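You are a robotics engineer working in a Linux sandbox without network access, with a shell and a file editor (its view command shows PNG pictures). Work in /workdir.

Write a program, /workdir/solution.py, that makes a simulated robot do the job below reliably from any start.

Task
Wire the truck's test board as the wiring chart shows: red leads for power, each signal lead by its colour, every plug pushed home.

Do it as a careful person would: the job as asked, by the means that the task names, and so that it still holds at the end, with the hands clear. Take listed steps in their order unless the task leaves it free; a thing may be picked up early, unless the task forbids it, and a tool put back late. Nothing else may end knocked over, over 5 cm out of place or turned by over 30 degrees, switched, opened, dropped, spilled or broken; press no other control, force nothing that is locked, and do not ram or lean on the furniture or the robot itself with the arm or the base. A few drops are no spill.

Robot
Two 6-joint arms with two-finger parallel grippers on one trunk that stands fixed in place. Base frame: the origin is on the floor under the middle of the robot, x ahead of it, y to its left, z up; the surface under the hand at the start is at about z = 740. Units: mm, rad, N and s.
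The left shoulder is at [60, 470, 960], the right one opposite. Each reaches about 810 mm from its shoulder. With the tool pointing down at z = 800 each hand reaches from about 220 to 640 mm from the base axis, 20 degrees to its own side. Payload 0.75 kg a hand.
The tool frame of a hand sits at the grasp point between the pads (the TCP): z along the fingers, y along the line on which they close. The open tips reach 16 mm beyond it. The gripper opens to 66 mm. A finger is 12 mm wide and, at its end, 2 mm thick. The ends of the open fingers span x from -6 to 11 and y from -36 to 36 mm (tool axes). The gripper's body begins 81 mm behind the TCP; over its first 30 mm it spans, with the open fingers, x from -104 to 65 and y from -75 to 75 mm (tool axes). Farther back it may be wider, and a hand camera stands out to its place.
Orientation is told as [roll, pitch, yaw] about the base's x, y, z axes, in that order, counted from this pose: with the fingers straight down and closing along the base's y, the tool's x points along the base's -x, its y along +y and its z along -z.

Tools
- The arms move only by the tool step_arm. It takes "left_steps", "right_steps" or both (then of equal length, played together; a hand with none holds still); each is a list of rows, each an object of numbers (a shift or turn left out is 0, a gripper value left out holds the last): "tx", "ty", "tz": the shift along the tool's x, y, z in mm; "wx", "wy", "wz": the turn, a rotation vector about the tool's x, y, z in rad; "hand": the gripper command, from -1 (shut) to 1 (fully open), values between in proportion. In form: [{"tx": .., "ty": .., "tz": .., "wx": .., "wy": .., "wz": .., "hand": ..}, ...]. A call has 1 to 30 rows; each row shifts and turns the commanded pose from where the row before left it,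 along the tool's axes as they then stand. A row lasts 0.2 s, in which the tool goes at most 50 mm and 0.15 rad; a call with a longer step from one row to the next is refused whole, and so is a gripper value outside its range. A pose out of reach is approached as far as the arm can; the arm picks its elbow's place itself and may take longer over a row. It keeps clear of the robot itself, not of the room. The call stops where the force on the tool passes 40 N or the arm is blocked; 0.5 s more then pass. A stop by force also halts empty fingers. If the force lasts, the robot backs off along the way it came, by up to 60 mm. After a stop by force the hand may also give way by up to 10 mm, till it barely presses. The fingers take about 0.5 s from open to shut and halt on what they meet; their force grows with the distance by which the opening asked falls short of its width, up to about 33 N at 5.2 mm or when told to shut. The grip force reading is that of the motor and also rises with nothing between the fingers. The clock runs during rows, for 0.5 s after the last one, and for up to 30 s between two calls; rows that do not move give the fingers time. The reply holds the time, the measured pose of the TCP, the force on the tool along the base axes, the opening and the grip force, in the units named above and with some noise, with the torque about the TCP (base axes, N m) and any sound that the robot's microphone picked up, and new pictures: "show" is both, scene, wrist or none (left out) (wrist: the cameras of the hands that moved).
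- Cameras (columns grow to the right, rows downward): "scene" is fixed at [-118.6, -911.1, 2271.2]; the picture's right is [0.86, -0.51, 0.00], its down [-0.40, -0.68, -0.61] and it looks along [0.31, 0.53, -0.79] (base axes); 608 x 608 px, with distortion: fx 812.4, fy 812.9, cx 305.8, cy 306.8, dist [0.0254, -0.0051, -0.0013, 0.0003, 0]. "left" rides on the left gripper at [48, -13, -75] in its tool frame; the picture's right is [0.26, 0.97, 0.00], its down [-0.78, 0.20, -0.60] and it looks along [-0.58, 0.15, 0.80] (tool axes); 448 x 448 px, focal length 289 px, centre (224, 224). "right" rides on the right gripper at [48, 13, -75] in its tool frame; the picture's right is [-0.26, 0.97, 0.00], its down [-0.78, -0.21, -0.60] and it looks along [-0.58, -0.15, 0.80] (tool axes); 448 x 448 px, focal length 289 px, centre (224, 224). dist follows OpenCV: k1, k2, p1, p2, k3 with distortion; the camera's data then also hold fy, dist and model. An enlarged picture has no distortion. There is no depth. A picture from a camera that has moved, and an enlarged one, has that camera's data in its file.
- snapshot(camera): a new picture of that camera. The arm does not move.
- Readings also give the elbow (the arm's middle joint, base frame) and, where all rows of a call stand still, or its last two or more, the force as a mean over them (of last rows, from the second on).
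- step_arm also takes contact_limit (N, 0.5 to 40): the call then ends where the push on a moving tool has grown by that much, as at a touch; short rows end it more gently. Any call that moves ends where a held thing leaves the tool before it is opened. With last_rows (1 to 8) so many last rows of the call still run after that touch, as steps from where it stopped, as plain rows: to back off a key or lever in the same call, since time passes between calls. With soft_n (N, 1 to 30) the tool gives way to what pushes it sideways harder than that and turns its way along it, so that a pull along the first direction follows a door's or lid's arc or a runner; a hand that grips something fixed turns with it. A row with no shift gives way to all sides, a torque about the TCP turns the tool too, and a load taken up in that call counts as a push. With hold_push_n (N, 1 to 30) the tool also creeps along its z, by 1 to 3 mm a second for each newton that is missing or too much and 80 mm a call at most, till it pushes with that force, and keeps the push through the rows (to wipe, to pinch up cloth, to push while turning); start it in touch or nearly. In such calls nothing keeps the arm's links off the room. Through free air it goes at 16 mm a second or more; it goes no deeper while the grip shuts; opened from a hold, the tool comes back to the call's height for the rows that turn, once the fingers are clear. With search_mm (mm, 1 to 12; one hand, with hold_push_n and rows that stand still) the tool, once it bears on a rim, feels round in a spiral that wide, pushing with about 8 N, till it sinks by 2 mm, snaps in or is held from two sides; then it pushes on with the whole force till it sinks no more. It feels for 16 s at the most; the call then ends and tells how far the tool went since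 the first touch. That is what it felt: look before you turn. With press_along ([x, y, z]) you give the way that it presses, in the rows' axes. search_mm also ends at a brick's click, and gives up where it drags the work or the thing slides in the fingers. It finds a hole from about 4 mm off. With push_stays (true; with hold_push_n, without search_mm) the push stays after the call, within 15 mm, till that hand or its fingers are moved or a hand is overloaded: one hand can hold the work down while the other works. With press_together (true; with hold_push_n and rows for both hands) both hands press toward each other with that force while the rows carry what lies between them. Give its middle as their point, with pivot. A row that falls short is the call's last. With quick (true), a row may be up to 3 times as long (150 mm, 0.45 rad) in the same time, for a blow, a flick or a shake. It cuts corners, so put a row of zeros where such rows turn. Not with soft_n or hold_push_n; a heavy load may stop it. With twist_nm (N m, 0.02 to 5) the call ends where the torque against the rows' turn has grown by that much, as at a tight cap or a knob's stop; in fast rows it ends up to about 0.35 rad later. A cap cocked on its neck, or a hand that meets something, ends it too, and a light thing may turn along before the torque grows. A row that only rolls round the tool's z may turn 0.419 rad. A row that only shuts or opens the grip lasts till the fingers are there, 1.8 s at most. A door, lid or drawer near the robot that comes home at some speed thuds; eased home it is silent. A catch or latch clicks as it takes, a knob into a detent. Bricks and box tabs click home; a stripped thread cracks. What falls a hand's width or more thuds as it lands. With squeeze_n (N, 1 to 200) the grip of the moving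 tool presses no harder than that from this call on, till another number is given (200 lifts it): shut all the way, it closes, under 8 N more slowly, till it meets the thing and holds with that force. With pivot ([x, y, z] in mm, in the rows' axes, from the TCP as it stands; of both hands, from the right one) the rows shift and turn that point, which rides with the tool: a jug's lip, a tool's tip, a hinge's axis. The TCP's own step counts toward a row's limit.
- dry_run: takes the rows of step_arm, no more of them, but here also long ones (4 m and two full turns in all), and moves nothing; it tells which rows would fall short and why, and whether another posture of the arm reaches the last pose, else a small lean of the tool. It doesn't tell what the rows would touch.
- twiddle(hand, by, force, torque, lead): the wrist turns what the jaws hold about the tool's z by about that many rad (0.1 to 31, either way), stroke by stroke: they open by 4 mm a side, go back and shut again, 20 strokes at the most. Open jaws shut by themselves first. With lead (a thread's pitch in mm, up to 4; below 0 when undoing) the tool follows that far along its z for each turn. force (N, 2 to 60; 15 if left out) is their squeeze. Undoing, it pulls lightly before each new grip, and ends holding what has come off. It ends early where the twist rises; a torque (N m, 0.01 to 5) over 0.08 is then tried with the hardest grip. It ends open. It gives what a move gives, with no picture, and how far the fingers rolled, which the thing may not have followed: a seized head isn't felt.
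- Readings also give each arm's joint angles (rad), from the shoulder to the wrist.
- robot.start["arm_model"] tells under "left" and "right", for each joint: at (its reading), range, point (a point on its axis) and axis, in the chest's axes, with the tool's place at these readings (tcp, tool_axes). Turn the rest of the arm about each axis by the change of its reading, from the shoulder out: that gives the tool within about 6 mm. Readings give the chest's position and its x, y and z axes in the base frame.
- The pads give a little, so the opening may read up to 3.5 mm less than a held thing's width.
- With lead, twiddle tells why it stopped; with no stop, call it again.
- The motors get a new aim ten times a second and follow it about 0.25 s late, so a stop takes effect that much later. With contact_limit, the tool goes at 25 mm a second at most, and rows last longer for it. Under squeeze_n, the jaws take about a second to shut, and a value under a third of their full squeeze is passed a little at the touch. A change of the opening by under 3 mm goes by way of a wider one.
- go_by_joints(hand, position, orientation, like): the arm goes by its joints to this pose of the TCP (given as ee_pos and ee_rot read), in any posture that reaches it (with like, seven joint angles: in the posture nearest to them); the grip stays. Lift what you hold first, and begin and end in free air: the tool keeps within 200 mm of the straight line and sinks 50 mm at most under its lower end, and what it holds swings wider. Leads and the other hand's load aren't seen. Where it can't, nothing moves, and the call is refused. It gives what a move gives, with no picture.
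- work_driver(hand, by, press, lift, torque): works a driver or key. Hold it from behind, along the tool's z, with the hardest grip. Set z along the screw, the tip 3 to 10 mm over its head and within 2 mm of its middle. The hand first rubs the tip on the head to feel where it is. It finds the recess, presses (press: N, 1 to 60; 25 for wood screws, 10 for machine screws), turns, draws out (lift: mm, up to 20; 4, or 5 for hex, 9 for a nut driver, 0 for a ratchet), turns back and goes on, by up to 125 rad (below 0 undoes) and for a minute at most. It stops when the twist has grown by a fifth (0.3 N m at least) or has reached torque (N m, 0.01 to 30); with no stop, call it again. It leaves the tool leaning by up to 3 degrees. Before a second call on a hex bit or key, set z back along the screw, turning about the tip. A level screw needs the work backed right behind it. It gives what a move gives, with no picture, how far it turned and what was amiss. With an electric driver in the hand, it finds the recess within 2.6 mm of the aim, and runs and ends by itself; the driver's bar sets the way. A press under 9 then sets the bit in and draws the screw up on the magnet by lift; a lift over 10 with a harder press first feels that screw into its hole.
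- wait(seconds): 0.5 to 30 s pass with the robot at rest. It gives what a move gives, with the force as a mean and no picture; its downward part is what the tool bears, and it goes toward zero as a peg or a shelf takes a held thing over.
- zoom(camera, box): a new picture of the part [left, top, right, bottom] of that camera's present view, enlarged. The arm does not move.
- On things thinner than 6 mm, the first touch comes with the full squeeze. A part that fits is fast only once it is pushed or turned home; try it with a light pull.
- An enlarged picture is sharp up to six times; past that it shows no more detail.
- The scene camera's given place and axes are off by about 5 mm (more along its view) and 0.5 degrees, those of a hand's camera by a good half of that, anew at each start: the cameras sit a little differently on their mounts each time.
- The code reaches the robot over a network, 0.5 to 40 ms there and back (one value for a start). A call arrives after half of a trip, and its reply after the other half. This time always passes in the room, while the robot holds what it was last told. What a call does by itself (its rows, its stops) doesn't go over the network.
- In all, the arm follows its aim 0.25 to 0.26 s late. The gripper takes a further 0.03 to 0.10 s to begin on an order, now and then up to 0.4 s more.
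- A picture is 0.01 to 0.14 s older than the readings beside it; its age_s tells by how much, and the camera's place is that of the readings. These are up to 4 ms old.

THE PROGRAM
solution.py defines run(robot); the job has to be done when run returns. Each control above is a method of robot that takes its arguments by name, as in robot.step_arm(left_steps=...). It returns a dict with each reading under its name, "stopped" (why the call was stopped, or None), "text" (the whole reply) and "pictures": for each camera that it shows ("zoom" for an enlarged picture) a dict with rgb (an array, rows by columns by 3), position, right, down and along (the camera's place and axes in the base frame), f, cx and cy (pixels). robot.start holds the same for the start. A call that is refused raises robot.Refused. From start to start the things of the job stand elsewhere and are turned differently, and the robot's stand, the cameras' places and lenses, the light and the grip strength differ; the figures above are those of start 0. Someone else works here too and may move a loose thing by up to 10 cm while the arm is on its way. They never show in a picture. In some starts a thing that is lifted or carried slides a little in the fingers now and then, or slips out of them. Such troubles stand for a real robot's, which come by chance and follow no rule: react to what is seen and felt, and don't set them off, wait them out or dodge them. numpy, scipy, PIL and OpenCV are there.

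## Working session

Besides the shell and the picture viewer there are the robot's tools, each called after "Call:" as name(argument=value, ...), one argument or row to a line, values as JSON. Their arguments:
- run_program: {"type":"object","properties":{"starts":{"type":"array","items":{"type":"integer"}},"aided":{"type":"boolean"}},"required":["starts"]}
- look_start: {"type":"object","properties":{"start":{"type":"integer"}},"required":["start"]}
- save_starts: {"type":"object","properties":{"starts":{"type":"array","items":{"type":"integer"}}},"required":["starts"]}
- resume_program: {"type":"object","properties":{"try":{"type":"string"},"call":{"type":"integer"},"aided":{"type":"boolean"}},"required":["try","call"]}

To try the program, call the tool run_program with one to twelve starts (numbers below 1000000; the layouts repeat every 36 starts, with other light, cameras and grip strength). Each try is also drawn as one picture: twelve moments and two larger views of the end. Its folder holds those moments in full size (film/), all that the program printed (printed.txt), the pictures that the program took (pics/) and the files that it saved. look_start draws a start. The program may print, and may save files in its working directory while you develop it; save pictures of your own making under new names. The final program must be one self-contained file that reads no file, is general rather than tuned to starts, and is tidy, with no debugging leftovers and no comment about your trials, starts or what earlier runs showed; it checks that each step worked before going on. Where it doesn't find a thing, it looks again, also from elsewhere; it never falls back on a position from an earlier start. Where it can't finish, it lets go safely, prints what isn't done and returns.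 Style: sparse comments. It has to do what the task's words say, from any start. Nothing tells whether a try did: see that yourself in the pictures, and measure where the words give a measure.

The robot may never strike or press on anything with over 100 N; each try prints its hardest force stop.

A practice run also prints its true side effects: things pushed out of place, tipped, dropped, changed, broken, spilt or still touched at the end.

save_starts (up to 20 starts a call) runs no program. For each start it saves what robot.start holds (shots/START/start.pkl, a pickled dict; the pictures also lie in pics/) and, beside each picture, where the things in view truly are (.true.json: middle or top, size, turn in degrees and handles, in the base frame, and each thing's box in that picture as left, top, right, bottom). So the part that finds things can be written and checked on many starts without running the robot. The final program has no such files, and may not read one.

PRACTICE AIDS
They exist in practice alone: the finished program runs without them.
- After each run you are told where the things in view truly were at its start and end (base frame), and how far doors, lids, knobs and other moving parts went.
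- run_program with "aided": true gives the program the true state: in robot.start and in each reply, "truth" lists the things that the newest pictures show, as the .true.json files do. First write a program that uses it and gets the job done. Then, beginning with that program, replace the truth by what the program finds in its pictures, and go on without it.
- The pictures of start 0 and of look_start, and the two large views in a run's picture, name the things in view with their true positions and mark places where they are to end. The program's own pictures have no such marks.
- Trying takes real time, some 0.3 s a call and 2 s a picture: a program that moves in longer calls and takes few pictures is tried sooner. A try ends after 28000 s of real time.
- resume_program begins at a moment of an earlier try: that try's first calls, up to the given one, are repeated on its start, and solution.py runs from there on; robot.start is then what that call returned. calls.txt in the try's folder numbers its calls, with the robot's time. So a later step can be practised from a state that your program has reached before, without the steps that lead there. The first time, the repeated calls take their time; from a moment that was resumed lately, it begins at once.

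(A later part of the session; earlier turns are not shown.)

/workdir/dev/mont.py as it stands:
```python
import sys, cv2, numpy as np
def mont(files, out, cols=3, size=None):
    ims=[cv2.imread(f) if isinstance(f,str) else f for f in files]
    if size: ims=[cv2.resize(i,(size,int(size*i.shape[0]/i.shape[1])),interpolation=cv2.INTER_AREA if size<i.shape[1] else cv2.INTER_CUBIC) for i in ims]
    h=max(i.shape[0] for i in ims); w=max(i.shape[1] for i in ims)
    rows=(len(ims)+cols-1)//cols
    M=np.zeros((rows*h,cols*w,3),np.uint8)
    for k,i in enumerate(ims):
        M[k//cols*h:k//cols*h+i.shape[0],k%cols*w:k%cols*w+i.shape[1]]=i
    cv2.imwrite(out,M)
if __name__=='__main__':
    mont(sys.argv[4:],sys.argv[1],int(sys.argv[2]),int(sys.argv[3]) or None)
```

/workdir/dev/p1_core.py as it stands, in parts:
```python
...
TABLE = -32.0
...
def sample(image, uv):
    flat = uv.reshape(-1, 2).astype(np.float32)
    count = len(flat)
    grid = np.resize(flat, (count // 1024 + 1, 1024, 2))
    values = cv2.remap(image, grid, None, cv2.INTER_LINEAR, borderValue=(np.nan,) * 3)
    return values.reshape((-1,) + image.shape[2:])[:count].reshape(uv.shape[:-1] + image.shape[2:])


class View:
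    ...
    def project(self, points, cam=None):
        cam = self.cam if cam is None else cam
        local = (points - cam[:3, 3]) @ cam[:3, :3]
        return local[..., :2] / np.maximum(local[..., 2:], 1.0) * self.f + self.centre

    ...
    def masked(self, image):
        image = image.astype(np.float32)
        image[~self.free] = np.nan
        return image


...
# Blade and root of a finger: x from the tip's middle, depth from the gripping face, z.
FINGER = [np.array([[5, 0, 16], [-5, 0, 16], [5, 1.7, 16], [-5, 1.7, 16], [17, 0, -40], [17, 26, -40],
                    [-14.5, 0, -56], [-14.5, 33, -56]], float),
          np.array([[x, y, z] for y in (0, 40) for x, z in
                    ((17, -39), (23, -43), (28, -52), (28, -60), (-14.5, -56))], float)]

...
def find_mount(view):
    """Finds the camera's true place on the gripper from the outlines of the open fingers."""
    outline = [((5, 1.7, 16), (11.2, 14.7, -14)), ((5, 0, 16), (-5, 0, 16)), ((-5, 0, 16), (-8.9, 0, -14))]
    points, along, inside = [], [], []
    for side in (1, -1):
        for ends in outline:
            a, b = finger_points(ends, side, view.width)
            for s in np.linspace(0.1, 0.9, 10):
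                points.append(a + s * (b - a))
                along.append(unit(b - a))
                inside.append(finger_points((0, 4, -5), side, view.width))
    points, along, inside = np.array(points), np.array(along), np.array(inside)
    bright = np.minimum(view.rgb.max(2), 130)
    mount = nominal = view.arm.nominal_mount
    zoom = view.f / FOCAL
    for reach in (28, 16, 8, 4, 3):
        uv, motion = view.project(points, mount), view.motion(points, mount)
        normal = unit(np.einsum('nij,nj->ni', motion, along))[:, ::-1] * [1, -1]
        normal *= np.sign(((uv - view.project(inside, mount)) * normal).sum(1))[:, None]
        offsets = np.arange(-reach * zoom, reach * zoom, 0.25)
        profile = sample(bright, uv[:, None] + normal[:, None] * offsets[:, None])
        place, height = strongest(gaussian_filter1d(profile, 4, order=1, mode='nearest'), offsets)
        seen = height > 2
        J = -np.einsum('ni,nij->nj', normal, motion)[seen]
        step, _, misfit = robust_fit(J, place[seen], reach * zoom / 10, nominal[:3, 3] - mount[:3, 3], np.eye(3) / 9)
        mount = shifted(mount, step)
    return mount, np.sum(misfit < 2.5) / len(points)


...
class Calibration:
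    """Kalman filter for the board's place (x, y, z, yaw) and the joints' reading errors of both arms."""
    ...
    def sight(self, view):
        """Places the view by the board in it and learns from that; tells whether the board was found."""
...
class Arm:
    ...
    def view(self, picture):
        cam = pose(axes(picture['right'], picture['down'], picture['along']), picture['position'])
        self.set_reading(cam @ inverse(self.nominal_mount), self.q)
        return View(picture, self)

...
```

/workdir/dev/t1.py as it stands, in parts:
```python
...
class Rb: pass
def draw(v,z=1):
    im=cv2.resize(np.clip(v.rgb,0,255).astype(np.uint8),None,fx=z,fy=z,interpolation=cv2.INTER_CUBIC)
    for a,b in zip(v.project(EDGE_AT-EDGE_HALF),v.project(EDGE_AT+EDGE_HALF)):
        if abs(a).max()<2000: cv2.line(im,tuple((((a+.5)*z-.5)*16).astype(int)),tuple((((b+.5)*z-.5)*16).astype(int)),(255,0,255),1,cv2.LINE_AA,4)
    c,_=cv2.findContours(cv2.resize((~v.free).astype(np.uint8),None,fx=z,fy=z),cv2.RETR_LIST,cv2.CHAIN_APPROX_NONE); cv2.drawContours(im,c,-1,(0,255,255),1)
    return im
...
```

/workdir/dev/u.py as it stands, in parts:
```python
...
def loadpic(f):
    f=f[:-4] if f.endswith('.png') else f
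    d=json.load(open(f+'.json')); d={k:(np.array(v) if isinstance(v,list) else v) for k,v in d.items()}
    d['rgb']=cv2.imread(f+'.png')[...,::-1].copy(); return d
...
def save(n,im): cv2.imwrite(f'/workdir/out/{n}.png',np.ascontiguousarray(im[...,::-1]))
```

View /workdir/out/m.png

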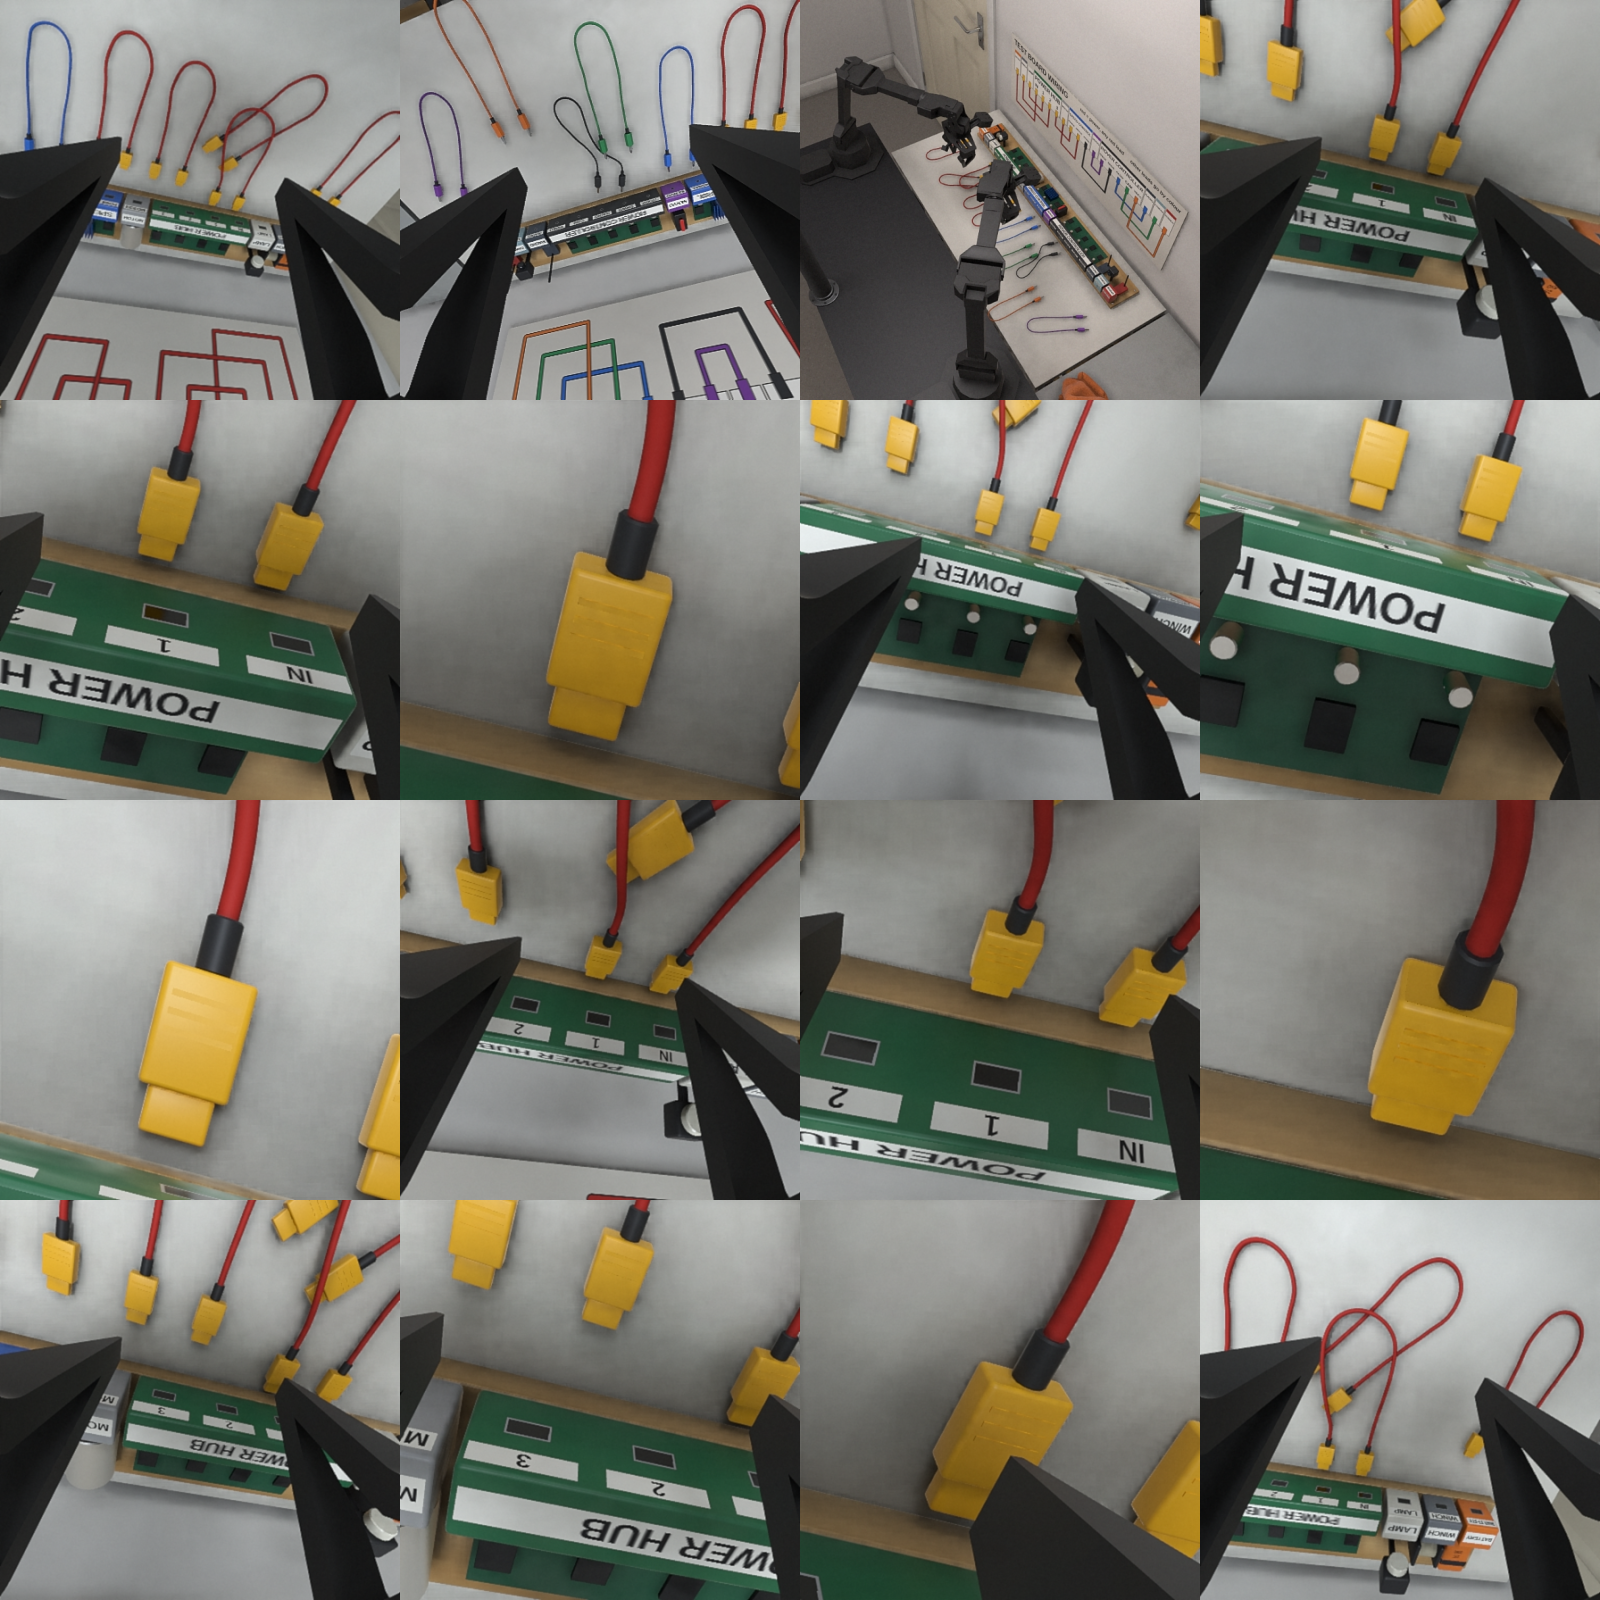

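```bash
cd /workdir && python3 -c "
import json
d=json.load(open('shots/0/pics/000_left.true.json'))
print(type(d))
for t in (d if isinstance(d,list) else d.get('things',d)): print(t)
"; python3 dev/mont.py out/m.png 4 400 $(ls runs/006_start0/pics/*.png | sed -n 22,37p)
```

```text
<class 'dict'>
{'name': 'red power lead', 'centre': [377.0, 409.0, 743.0], 'corners': [[318.0, 401.0, 742.0], [448.0, 376.0, 744.0], [455.0, 417.0, 744.0], [325.0, 435.0, 742.0]], 'top_z': 744.0, 'box': [359, 124, 448, 219]}
{'name': 'power plug', 'centre': [472.0, 414.0, 744.0], 'size': [16.0, 9.0, 37.0], 'yaw': -100.0, 'tilt': 90, 'foot_top_z': [740.0, 749.0], 'box': [367, 217, 383, 231]}
{'name': 'power plug', 'centre': [465.0, 373.0, 744.0], 'size': [16.0, 9.0, 37.0], 'yaw': -100.0, 'tilt': 90, 'foot_top_z': [740.0, 749.0], 'box': [347, 207, 362, 220]}
{'name': 'red power lead', 'centre': [420.0, 231.0, 747.0], 'corners': [[372.0, 252.0, 747.0], [369.0, 205.0, 747.0], [493.0, 215.0, 745.0], [494.0, 257.0, 744.0]], 'top_z': 752.0, 'box': [244, 120, 308, 217]}
{'name': 'power plug', 'centre': [511.0, 257.0, 744.0], 'size': [16.0, 9.0, 37.0], 'yaw': -91.0, 'tilt': 90, 'foot_top_z': [740.0, 749.0], 'box': [259, 215, 275, 236]}
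{'name': 'power plug', 'centre': [511.0, 215.0, 744.0], 'size': [16.0, 9.0, 37.0], 'yaw': -91.0, 'tilt': 90, 'foot_top_z': [740.0, 749.0], 'box': [233, 209, 248, 231]}
{'name': 'red power lead', 'centre': [360.0, 258.0, 743.0], 'corners': [[304.0, 278.0, 742.0], [407.0, 195.0, 744.0], [433.0, 229.0, 744.0], [325.0, 305.0, 742.0]], 'top_z': 744.0, 'box': [255, 83, 368, 177]}
{'name': 'power plug', 'centre': [447.0, 218.0, 744.0], 'size': [16.0, 9.0, 37.0], 'yaw': -127.0, 'tilt': 90, 'foot_top_z': [740.0, 749.0], 'box': [244, 174, 271, 193]}
{'name': 'power plug', 'centre': [421.0, 185.0, 744.0], 'size': [16.0, 9.0, 37.0], 'yaw': -127.0, 'tilt': 90, 'foot_top_z': [740.0, 749.0], 'box': [226, 150, 252, 172]}
{'name': 'red power lead', 'centre': [393.0, 137.0, 743.0], 'corners': [[335.0, 122.0, 742.0], [467.0, 112.0, 744.0], [470.0, 154.0, 744.0], [338.0, 156.0, 742.0]], 'top_z': 744.0, 'box': [176, 68, 242, 187]}
{'name': 'power plug', 'centre': [487.0, 153.0, 744.0], 'size': [16.0, 9.0, 37.0], 'yaw': -93.0, 'tilt': 90, 'foot_top_z': [740.0, 749.0], 'box': [196, 185, 211, 209]}
{'name': 'power plug', 'centre': [485.0, 111.0, 744.0], 'size': [16.0, 9.0, 37.0], 'yaw': -93.0, 'tilt': 90, 'foot_top_z': [740.0, 749.0], 'box': [166, 176, 182, 201]}
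{'name': 'red power lead', 'centre': [385.0, 54.0, 743.0], 'corners': [[326.0, 42.0, 742.0], [458.0, 26.0, 744.0], [462.0, 68.0, 744.0], [330.0, 76.0, 742.0]], 'top_z': 744.0, 'box': [109, 34, 172, 166]}
{'name': 'power plug', 'centre': [479.0, 66.0, 744.0], 'size': [16.0, 9.0, 37.0], 'yaw': -95.0, 'tilt': 90, 'foot_top_z': [740.0, 749.0], 'box': [133, 164, 149, 191]}
{'name': 'power plug', 'centre': [475.0, 25.0, 744.0], 'size': [16.0, 9.0, 37.0], 'yaw': -95.0, 'tilt': 90, 'foot_top_z': [740.0, 749.0]}
{'name': 'black signal lead', 'centre': [413.0, -182.0, 742.0], 'corners': [[350.0, -186.0, 741.0], [354.0, -210.0, 742.0], [477.0, -185.0, 745.0], [490.0, -145.0, 745.0]], 'top_z': 745.0}
```

View /workdir/out/m.png

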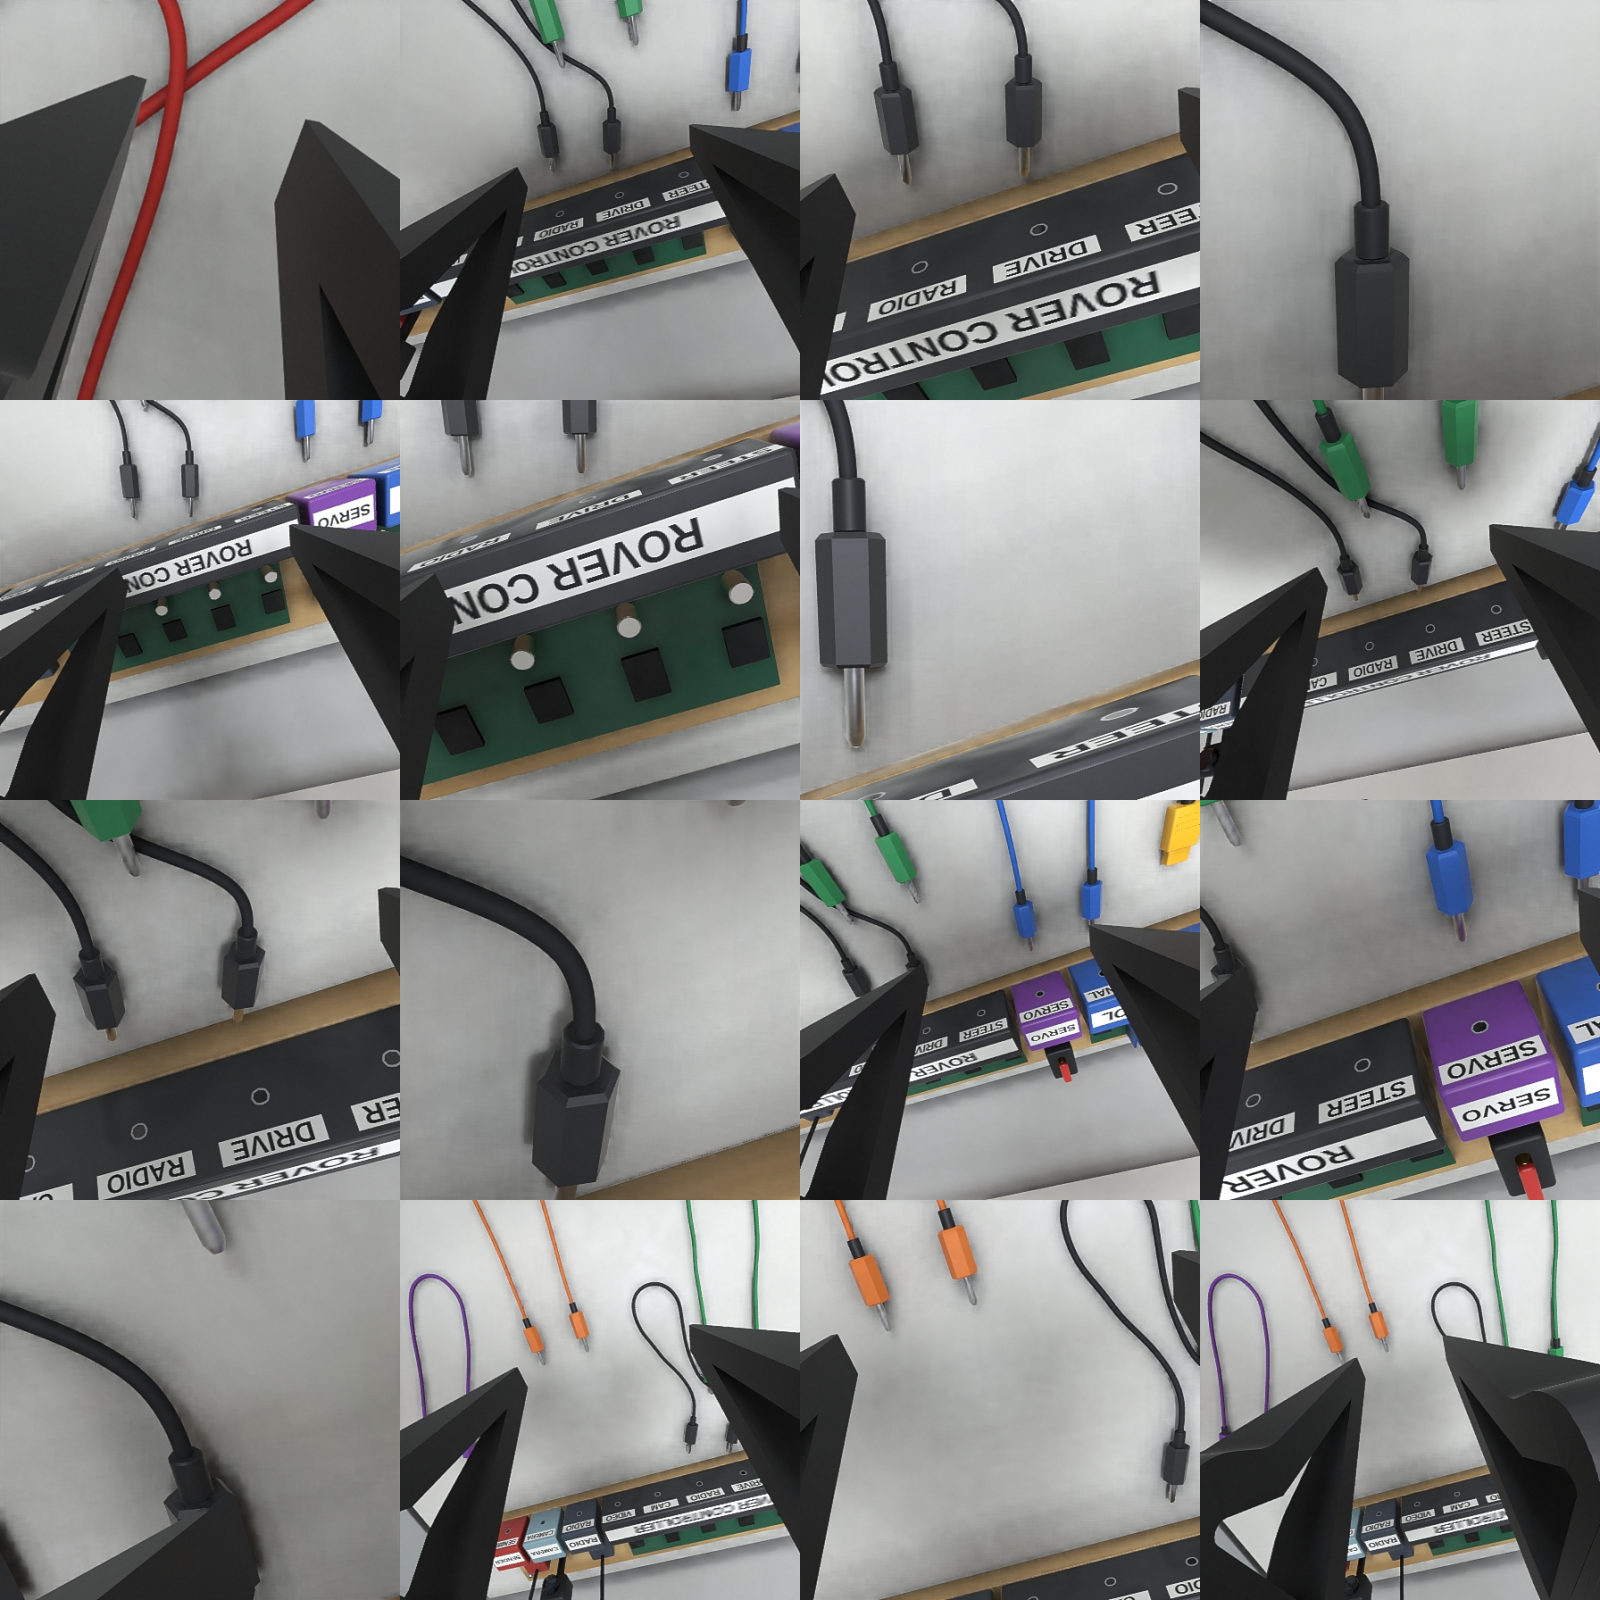

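```bash
cd /workdir && python3 - <<'E'
import re
s=open('dev/p1_core.py').read()
s=s.replace("""FINGER = [np.array([[5, 0, 16], [-5, 0, 16], [5, 1.7, 16], [-5, 1.7, 16], [17, 0, -40], [17, 26, -40],
                    [-14.5, 0, -56], [-14.5, 33, -56]], float),
          np.array([[x, y, z] for y in (0, 40) for x, z in
                    ((17, -39), (23, -43), (28, -52), (28, -60), (-14.5, -56))], float)]""",
"""FINGER = [np.array([[5, 0, 16], [-5, 0, 16], [5, 2, 16], [-5, 2, 16], [16.8, 5.4, -40], [16.5, 26.6, -40],
                    [-30, 7, -56], [-30, 33, -56]], float),
          np.array([[x, y, z] for y in (6, 40) for x, z in
                    ((17, -39), (23, -43), (28, -52), (28, -60), (-30, -56))], float)]""")
s=s.replace("outline = [((5, 1.7, 16), (11.2, 14.7, -14)), ((5, 0, 16), (-5, 0, 16)), ((-5, 0, 16), (-8.9, 0, -14))]",
"outline = [((4.9, 2, 16), (11, 15.2, -14)), ((4.9, 0, 16), (-4.9, 0, 16)), ((-4.9, 0, 16), (-15.3, 2.9, -14))]")
open('dev/p1_core.py','w').write(s)
E
cat > dev/t2.py <<'E'
import sys; sys.path.insert(0,'dev')
from u import pickle,save,loadpic,glob
from p1_core import *
from t1 import draw,Rb
r=Rb(); r.start=pickle.load(open('shots/0/start.pkl','rb')); c=Calibration()
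arms={h:Arm(r,h,c) for h in('left','right')}
for h,a in arms.items():
    v=a.view(r.start['pictures'][h]); a.mount,q=find_mount(v); print(a.mount[:3,3],q); c.sight(a.view(r.start['pictures'][h]))
views={};ims=[]
for f in sorted(glob.glob('runs/006_start0/pics/*.png'))[3:]:
    n=int(f.split('/')[-1][:3]); a=arms['left' if n<25 else 'right']
    if 15<n<25 or n>38: continue
    v=a.view(loadpic(f)); v.share=0; ok=c.sight(v)
    if not ok and 'zoom' in f: v.cam=last
    last=v.cam
    print(n,ok,'%.2f'%v.share,v.cam[:3,3],c.state[:4]); ims.append(draw(v)); v.arm=None; views[n]=v
pickle.dump(views,open('out/v006.pkl','wb'))
save('m',np.vstack([np.hstack(ims[i:i+4]) for i in(0,6,12)]))
E
python3 dev/t2.py
```

```text
[ 53.06 -14.78 -73.83] 0.9
[ 48.3   11.16 -72.51] 0.9833333333333333
1 True 0.90 [-90.7  214.56 131.45] [538.04  -7.16 771.66  -0.  ]
2 True 0.90 [-91.05 214.7  131.26] [538.44  -7.53 771.77  -0.  ]
3 False 0.00 [-91.05 214.7  131.26] [538.44  -7.53 771.77  -0.  ]
4 True 0.73 [-25.17 213.54 162.79] [538.86  -7.78 772.35  -0.  ]
5 True 0.73 [-25.93 213.46 163.14] [540.16  -8.6  773.5    0.  ]
6 False 0.00 [-25.93 213.46 163.14] [540.16  -8.6  773.5    0.  ]
7 True 0.91 [-132.06  205.19   68.25] [540.6   -8.77 773.03   0.  ]
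9 True 0.91 [-132.11  205.39   68.34] [540.7   -8.84 772.76   0.  ]
10 False 0.00 [-132.11  205.39   68.34] [540.7   -8.84 772.76   0.  ]
11 True 0.91 [-99.52 141.48 130.62] [540.42  -8.65 772.22   0.  ]
12 True 0.91 [-99.64 141.43 130.51] [540.77  -8.73 772.32   0.  ]
13 False 0.00 [-99.64 141.43 130.51] [540.77  -8.73 772.32   0.  ]
25 True 0.91 [ -98.63 -134.17  134.55] [543.12  -6.4  772.52   0.01]
27 True 0.91 [ -99.07 -134.31  134.3 ] [543.5   -6.03 772.59   0.01]
28 False 0.00 [ -99.07 -134.31  134.3 ] [543.5   -6.03 772.59   0.01]
29 False 0.16 [ -40.63 -143.1   153.53] [543.5   -6.03 772.59   0.01]
30 False 0.14 [ -40.63 -143.1   153.53] [543.5   -6.03 772.59   0.01]
31 False 0.00 [ -40.63 -143.1   153.53] [543.5   -6.03 772.59   0.01]
32 True 0.88 [-153.63 -132.32   63.02] [543.41  -5.83 772.88   0.01]
33 True 0.88 [-153.16 -132.15   64.15] [542.79  -6.61 772.07   0.01]
34 False 0.00 [-153.16 -132.15   64.15] [542.79  -6.61 772.07   0.01]
35 True 0.91 [-123.48  -63.25  121.71] [542.88  -6.46 772.03   0.01]
37 True 0.92 [-123.78  -63.32  121.26] [543.18  -5.54 772.57   0.01]
38 False 0.00 [-123.78  -63.32  121.26] [543.18  -5.54 772.57   0.01]
```

View /workdir/out/m.png

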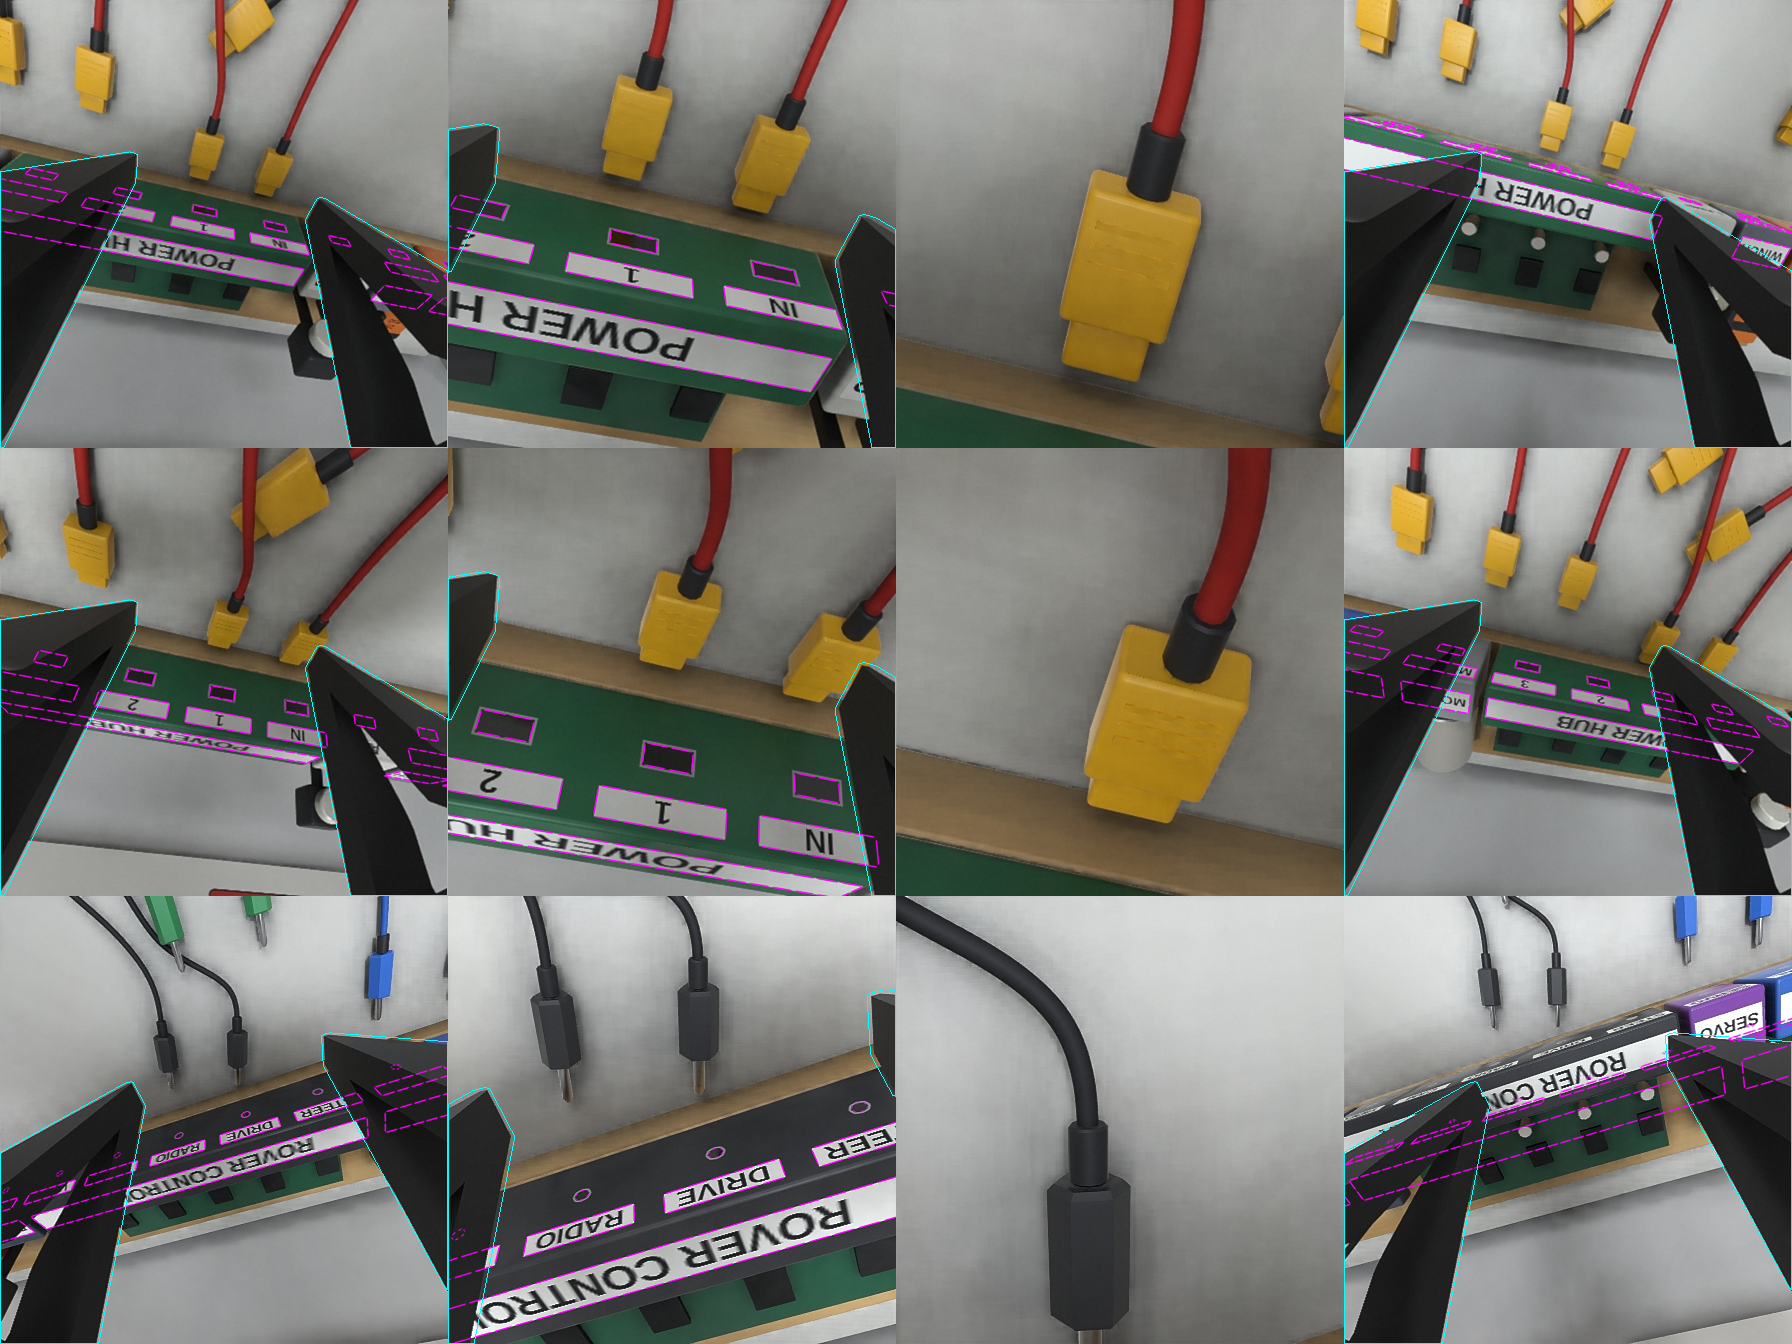

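```bash
cd /workdir && cat > dev/t3.py <<'E'
import sys; sys.path.insert(0,'dev')
from u import pickle,save
from p1_core import *
from t1 import draw,Rb
import matplotlib; matplotlib.use('Agg'); import matplotlib.pyplot as plt
E
python3 -c "import matplotlib" ; cat > dev/t3.py <<'E'
import sys; sys.path.insert(0,'dev')
from u import pickle,save
from p1_core import *
from t1 import draw,Rb
out={}
for s in range(36):
    r=Rb(); r.start=pickle.load(open(f'shots/{s}/start.pkl','rb')); c=Calibration(); vs=[]
    for h in('left','right'):
        a=Arm(r,h,c); v=a.view(r.start['pictures'][h]); a.mount,q=find_mount(v); v=a.view(r.start['pictures'][h]); v.share=0
        v.ok=c.sight(v); v.q=q; v.arm=None; vs.append(v)
    print(s,[(round(v.q,2),round(v.share,2)) for v in vs],end='; ')
    out[s]=vs
pickle.dump(out,open('out/vstart.pkl','wb'))
E
time python3 dev/t3.py
```

```text
0 [(np.float64(0.9), np.float64(0.78)), (np.float64(0.98), np.float64(0.77))]; 1 [(np.float64(0.72), np.float64(0.89)), (np.float64(0.93), np.float64(0.72))]; 2 [(np.float64(1.0), np.float64(0.3)), (np.float64(0.93), np.float64(0.71))]; 3 [(np.float64(0.95), np.float64(0.75)), (np.float64(0.87), np.float64(0.75))]; 4 [(np.float64(0.73), np.float64(0.72)), (np.float64(0.92), np.float64(0.71))]; 5 [(np.float64(0.98), np.float64(0.24)), (np.float64(0.98), np.float64(0.65))]; 6 [(np.float64(0.88), np.float64(0.85)), (np.float64(0.95), np.float64(0.69))]; 7 [(np.float64(0.8), np.float64(0.57)), (np.float64(1.0), np.float64(0.83))]; 8 [(np.float64(1.0), np.float64(0.68)), (np.float64(1.0), np.float64(0.34))]; 9 [(np.float64(1.0), np.float64(0.79)), (np.float64(0.82), np.float64(0.3))]; 10 [(np.float64(0.97), np.float64(0.85)), (np.float64(0.95), np.float64(0.76))]; 11 [(np.float64(0.88), np.float64(0.87)),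 (np.float64(0.78), np.float64(0.79))]; 12 [(np.float64(0.93), np.float64(0.58)), (np.float64(0.93), np.float64(0.28))]; 13 [(np.float64(0.85), np.float64(0.88)), (np.float64(0.82), np.float64(0.39))]; 14 [(np.float64(0.98), np.float64(0.74)), (np.float64(0.95), np.float64(0.46))]; 15 [(np.float64(0.88), np.float64(0.75)), (np.float64(0.92), np.float64(0.73))]; 16 [(np.float64(0.93), np.float64(0.77)), (np.float64(0.98), np.float64(0.75))]; 17 [(np.float64(0.75), np.float64(0.88)), (np.float64(0.97), np.float64(0.83))]; 18 [(np.float64(0.92), np.float64(0.92)), (np.float64(0.92), np.float64(0.82))]; 19 [(np.float64(0.83), np.float64(0.87)), (np.float64(0.7), np.float64(0.79))]; 20 [(np.float64(0.77), np.float64(0.44)), (np.float64(0.92), np.float64(0.23))]; 21 [(np.float64(0.95), np.float64(0.69)), (np.float64(0.97), np.float64(0.82))]; 22 [(np.float64(0.78), np.float64(0.68)), (np.float64(0.97), np.float64(0.65))]; 23 [(np.float64(0.78), np.float64(0.35)), (np.float64(0.83), np.float64(0.36))]; 24 [(np.float64(0.97), np.float64(0.44)), (np.float64(0.82), np.float64(0.67))]; 25 [(np.float64(0.95), np.float64(0.08)), (np.float64(0.98), np.float64(0.23))]; 26 [(np.float64(0.92), np.float64(0.68)), (np.float64(0.98), np.float64(0.76))]; 27 [(np.float64(0.9), np.float64(0.9)), (np.float64(0.95), np.float64(0.23))]; 28 [(np.float64(0.97), np.float64(0.5)), (np.float64(0.83), np.float64(0.62))]; 29 [(np.float64(0.88), np.float64(0.74)), (np.float64(0.97), np.float64(0.52))]; 30 [(np.float64(0.97), np.float64(0.75)), (np.float64(0.9), np.float64(0.45))]; 31 [(np.float64(0.98), np.float64(0.83)), (np.float64(0.98), np.float64(0.72))]; 32 [(np.float64(0.85), np.float64(0.84)), (np.float64(0.88), np.float64(0.78))]; 33 [(np.float64(0.93), np.float64(0.74)), (np.float64(0.98), np.float64(0.64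))]; 34 [(np.float64(0.98), np.float64(0.86)), (np.float64(0.68), np.float64(0.81))]; 35 [(np.float64(0.97), np.float64(0.43)), (np.float64(0.97), np.float64(0.68))]; Traceback (most recent call last):
  File "<string>", line 1, in <module>
    import matplotlib
ModuleNotFoundError: No module named 'matplotlib'

real	1m37.467s
user	3m2.529s
sys	0m9.841s
```

```bash
cd /workdir && cat > dev/t4.py <<'E'
import sys; sys.path.insert(0,'dev')
from u import pickle,save
from p1_core import *
V=pickle.load(open('out/vstart.pkl','rb'))
g=np.stack(np.meshgrid(np.arange(520,-560,-1.),np.arange(0,-330,-1.)),-1)[...,::-1]
P=np.concatenate([g,np.full(g.shape[:2]+(1,),TABLE+3)],-1)
ims=[];H=np.zeros((600,600,3));N=np.zeros((600,600))
for s in range(36):
    out=np.zeros(P.shape,np.float32)*np.nan; best=np.full(P.shape[:2],1e9)
    for v in V[s]:
        im=sample(v.masked(v.rgb),v.project(P)); ok=np.isfinite(im[...,0])
        near=ok&(P[...,0]>-200)&(np.abs(P[...,1])<400)&(P[...,0]<-10)
        white=np.median(im[near],0); im=im/white
        d=np.linalg.norm(P-v.cam[:3,3],axis=-1); use=ok&(d<best); out[use]=im[use]; best[use]=d[use]
        px=im[ok&(P[...,0]<-10)]; px=px[(px.max(1)>0.3)]
        a=(px[:,0]-px[:,1])/px.max(1); b=((px[:,0]+px[:,1])/2-px[:,2])/px.max(1)
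        i,j=np.clip((300-b*280).astype(int),0,599),np.clip((300+a*280).astype(int),0,599)
        np.add.at(H,(i,j),px); np.add.at(N,(i,j),1)
    print(s,white.round(),end=';')
    ims.append(cv2.resize(np.clip(np.nan_to_num(out)*180,0,255).astype(np.uint8),None,fx=.6,fy=.6,interpolation=cv2.INTER_AREA))
save('m',np.vstack([np.hstack(ims[i:i+3]) for i in range(0,24,3)]))
c=H/np.maximum(N,1)[...,None]; c=c/np.maximum(c.max(2,keepdims=True),1e-6)
save('m2',(c*np.clip(np.log(N+1)/4.5,0,1)[...,None]*255).astype(np.uint8))
E
python3 dev/t4.py
```

```text
0 [167. 168. 166.];1 [180. 155. 135.];2 [163. 155. 138.];3 [82. 78. 67.];4 [116. 122. 116.];5 [157. 157. 149.];6 [155. 158. 161.];7 [137. 127. 118.];8 [164. 156. 147.];9 [155. 151. 146.];10 [136. 134. 130.];11 [153. 139. 128.];12 [159. 148. 130.];13 [149. 152. 146.];14 [152. 152. 148.];15 [143. 139. 131.];16 [141. 138. 129.];17 [140. 130. 114.];18 [135. 136. 129.];19 [153. 138. 124.];20 [146. 134. 121.];21 [148. 137. 121.];22 [193. 191. 182.];23 [156. 150. 143.];24 [146. 139. 124.];25 [160. 149. 139.];26 [140. 139. 136.];27 [159. 159. 153.];28 [187. 180. 165.];29 [153. 155. 143.];30 [176. 162. 142.];31 [144. 132. 117.];32 [150. 151. 146.];33 [207. 195. 180.];34 [147. 150. 143.];35 [148. 137. 125.];
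```

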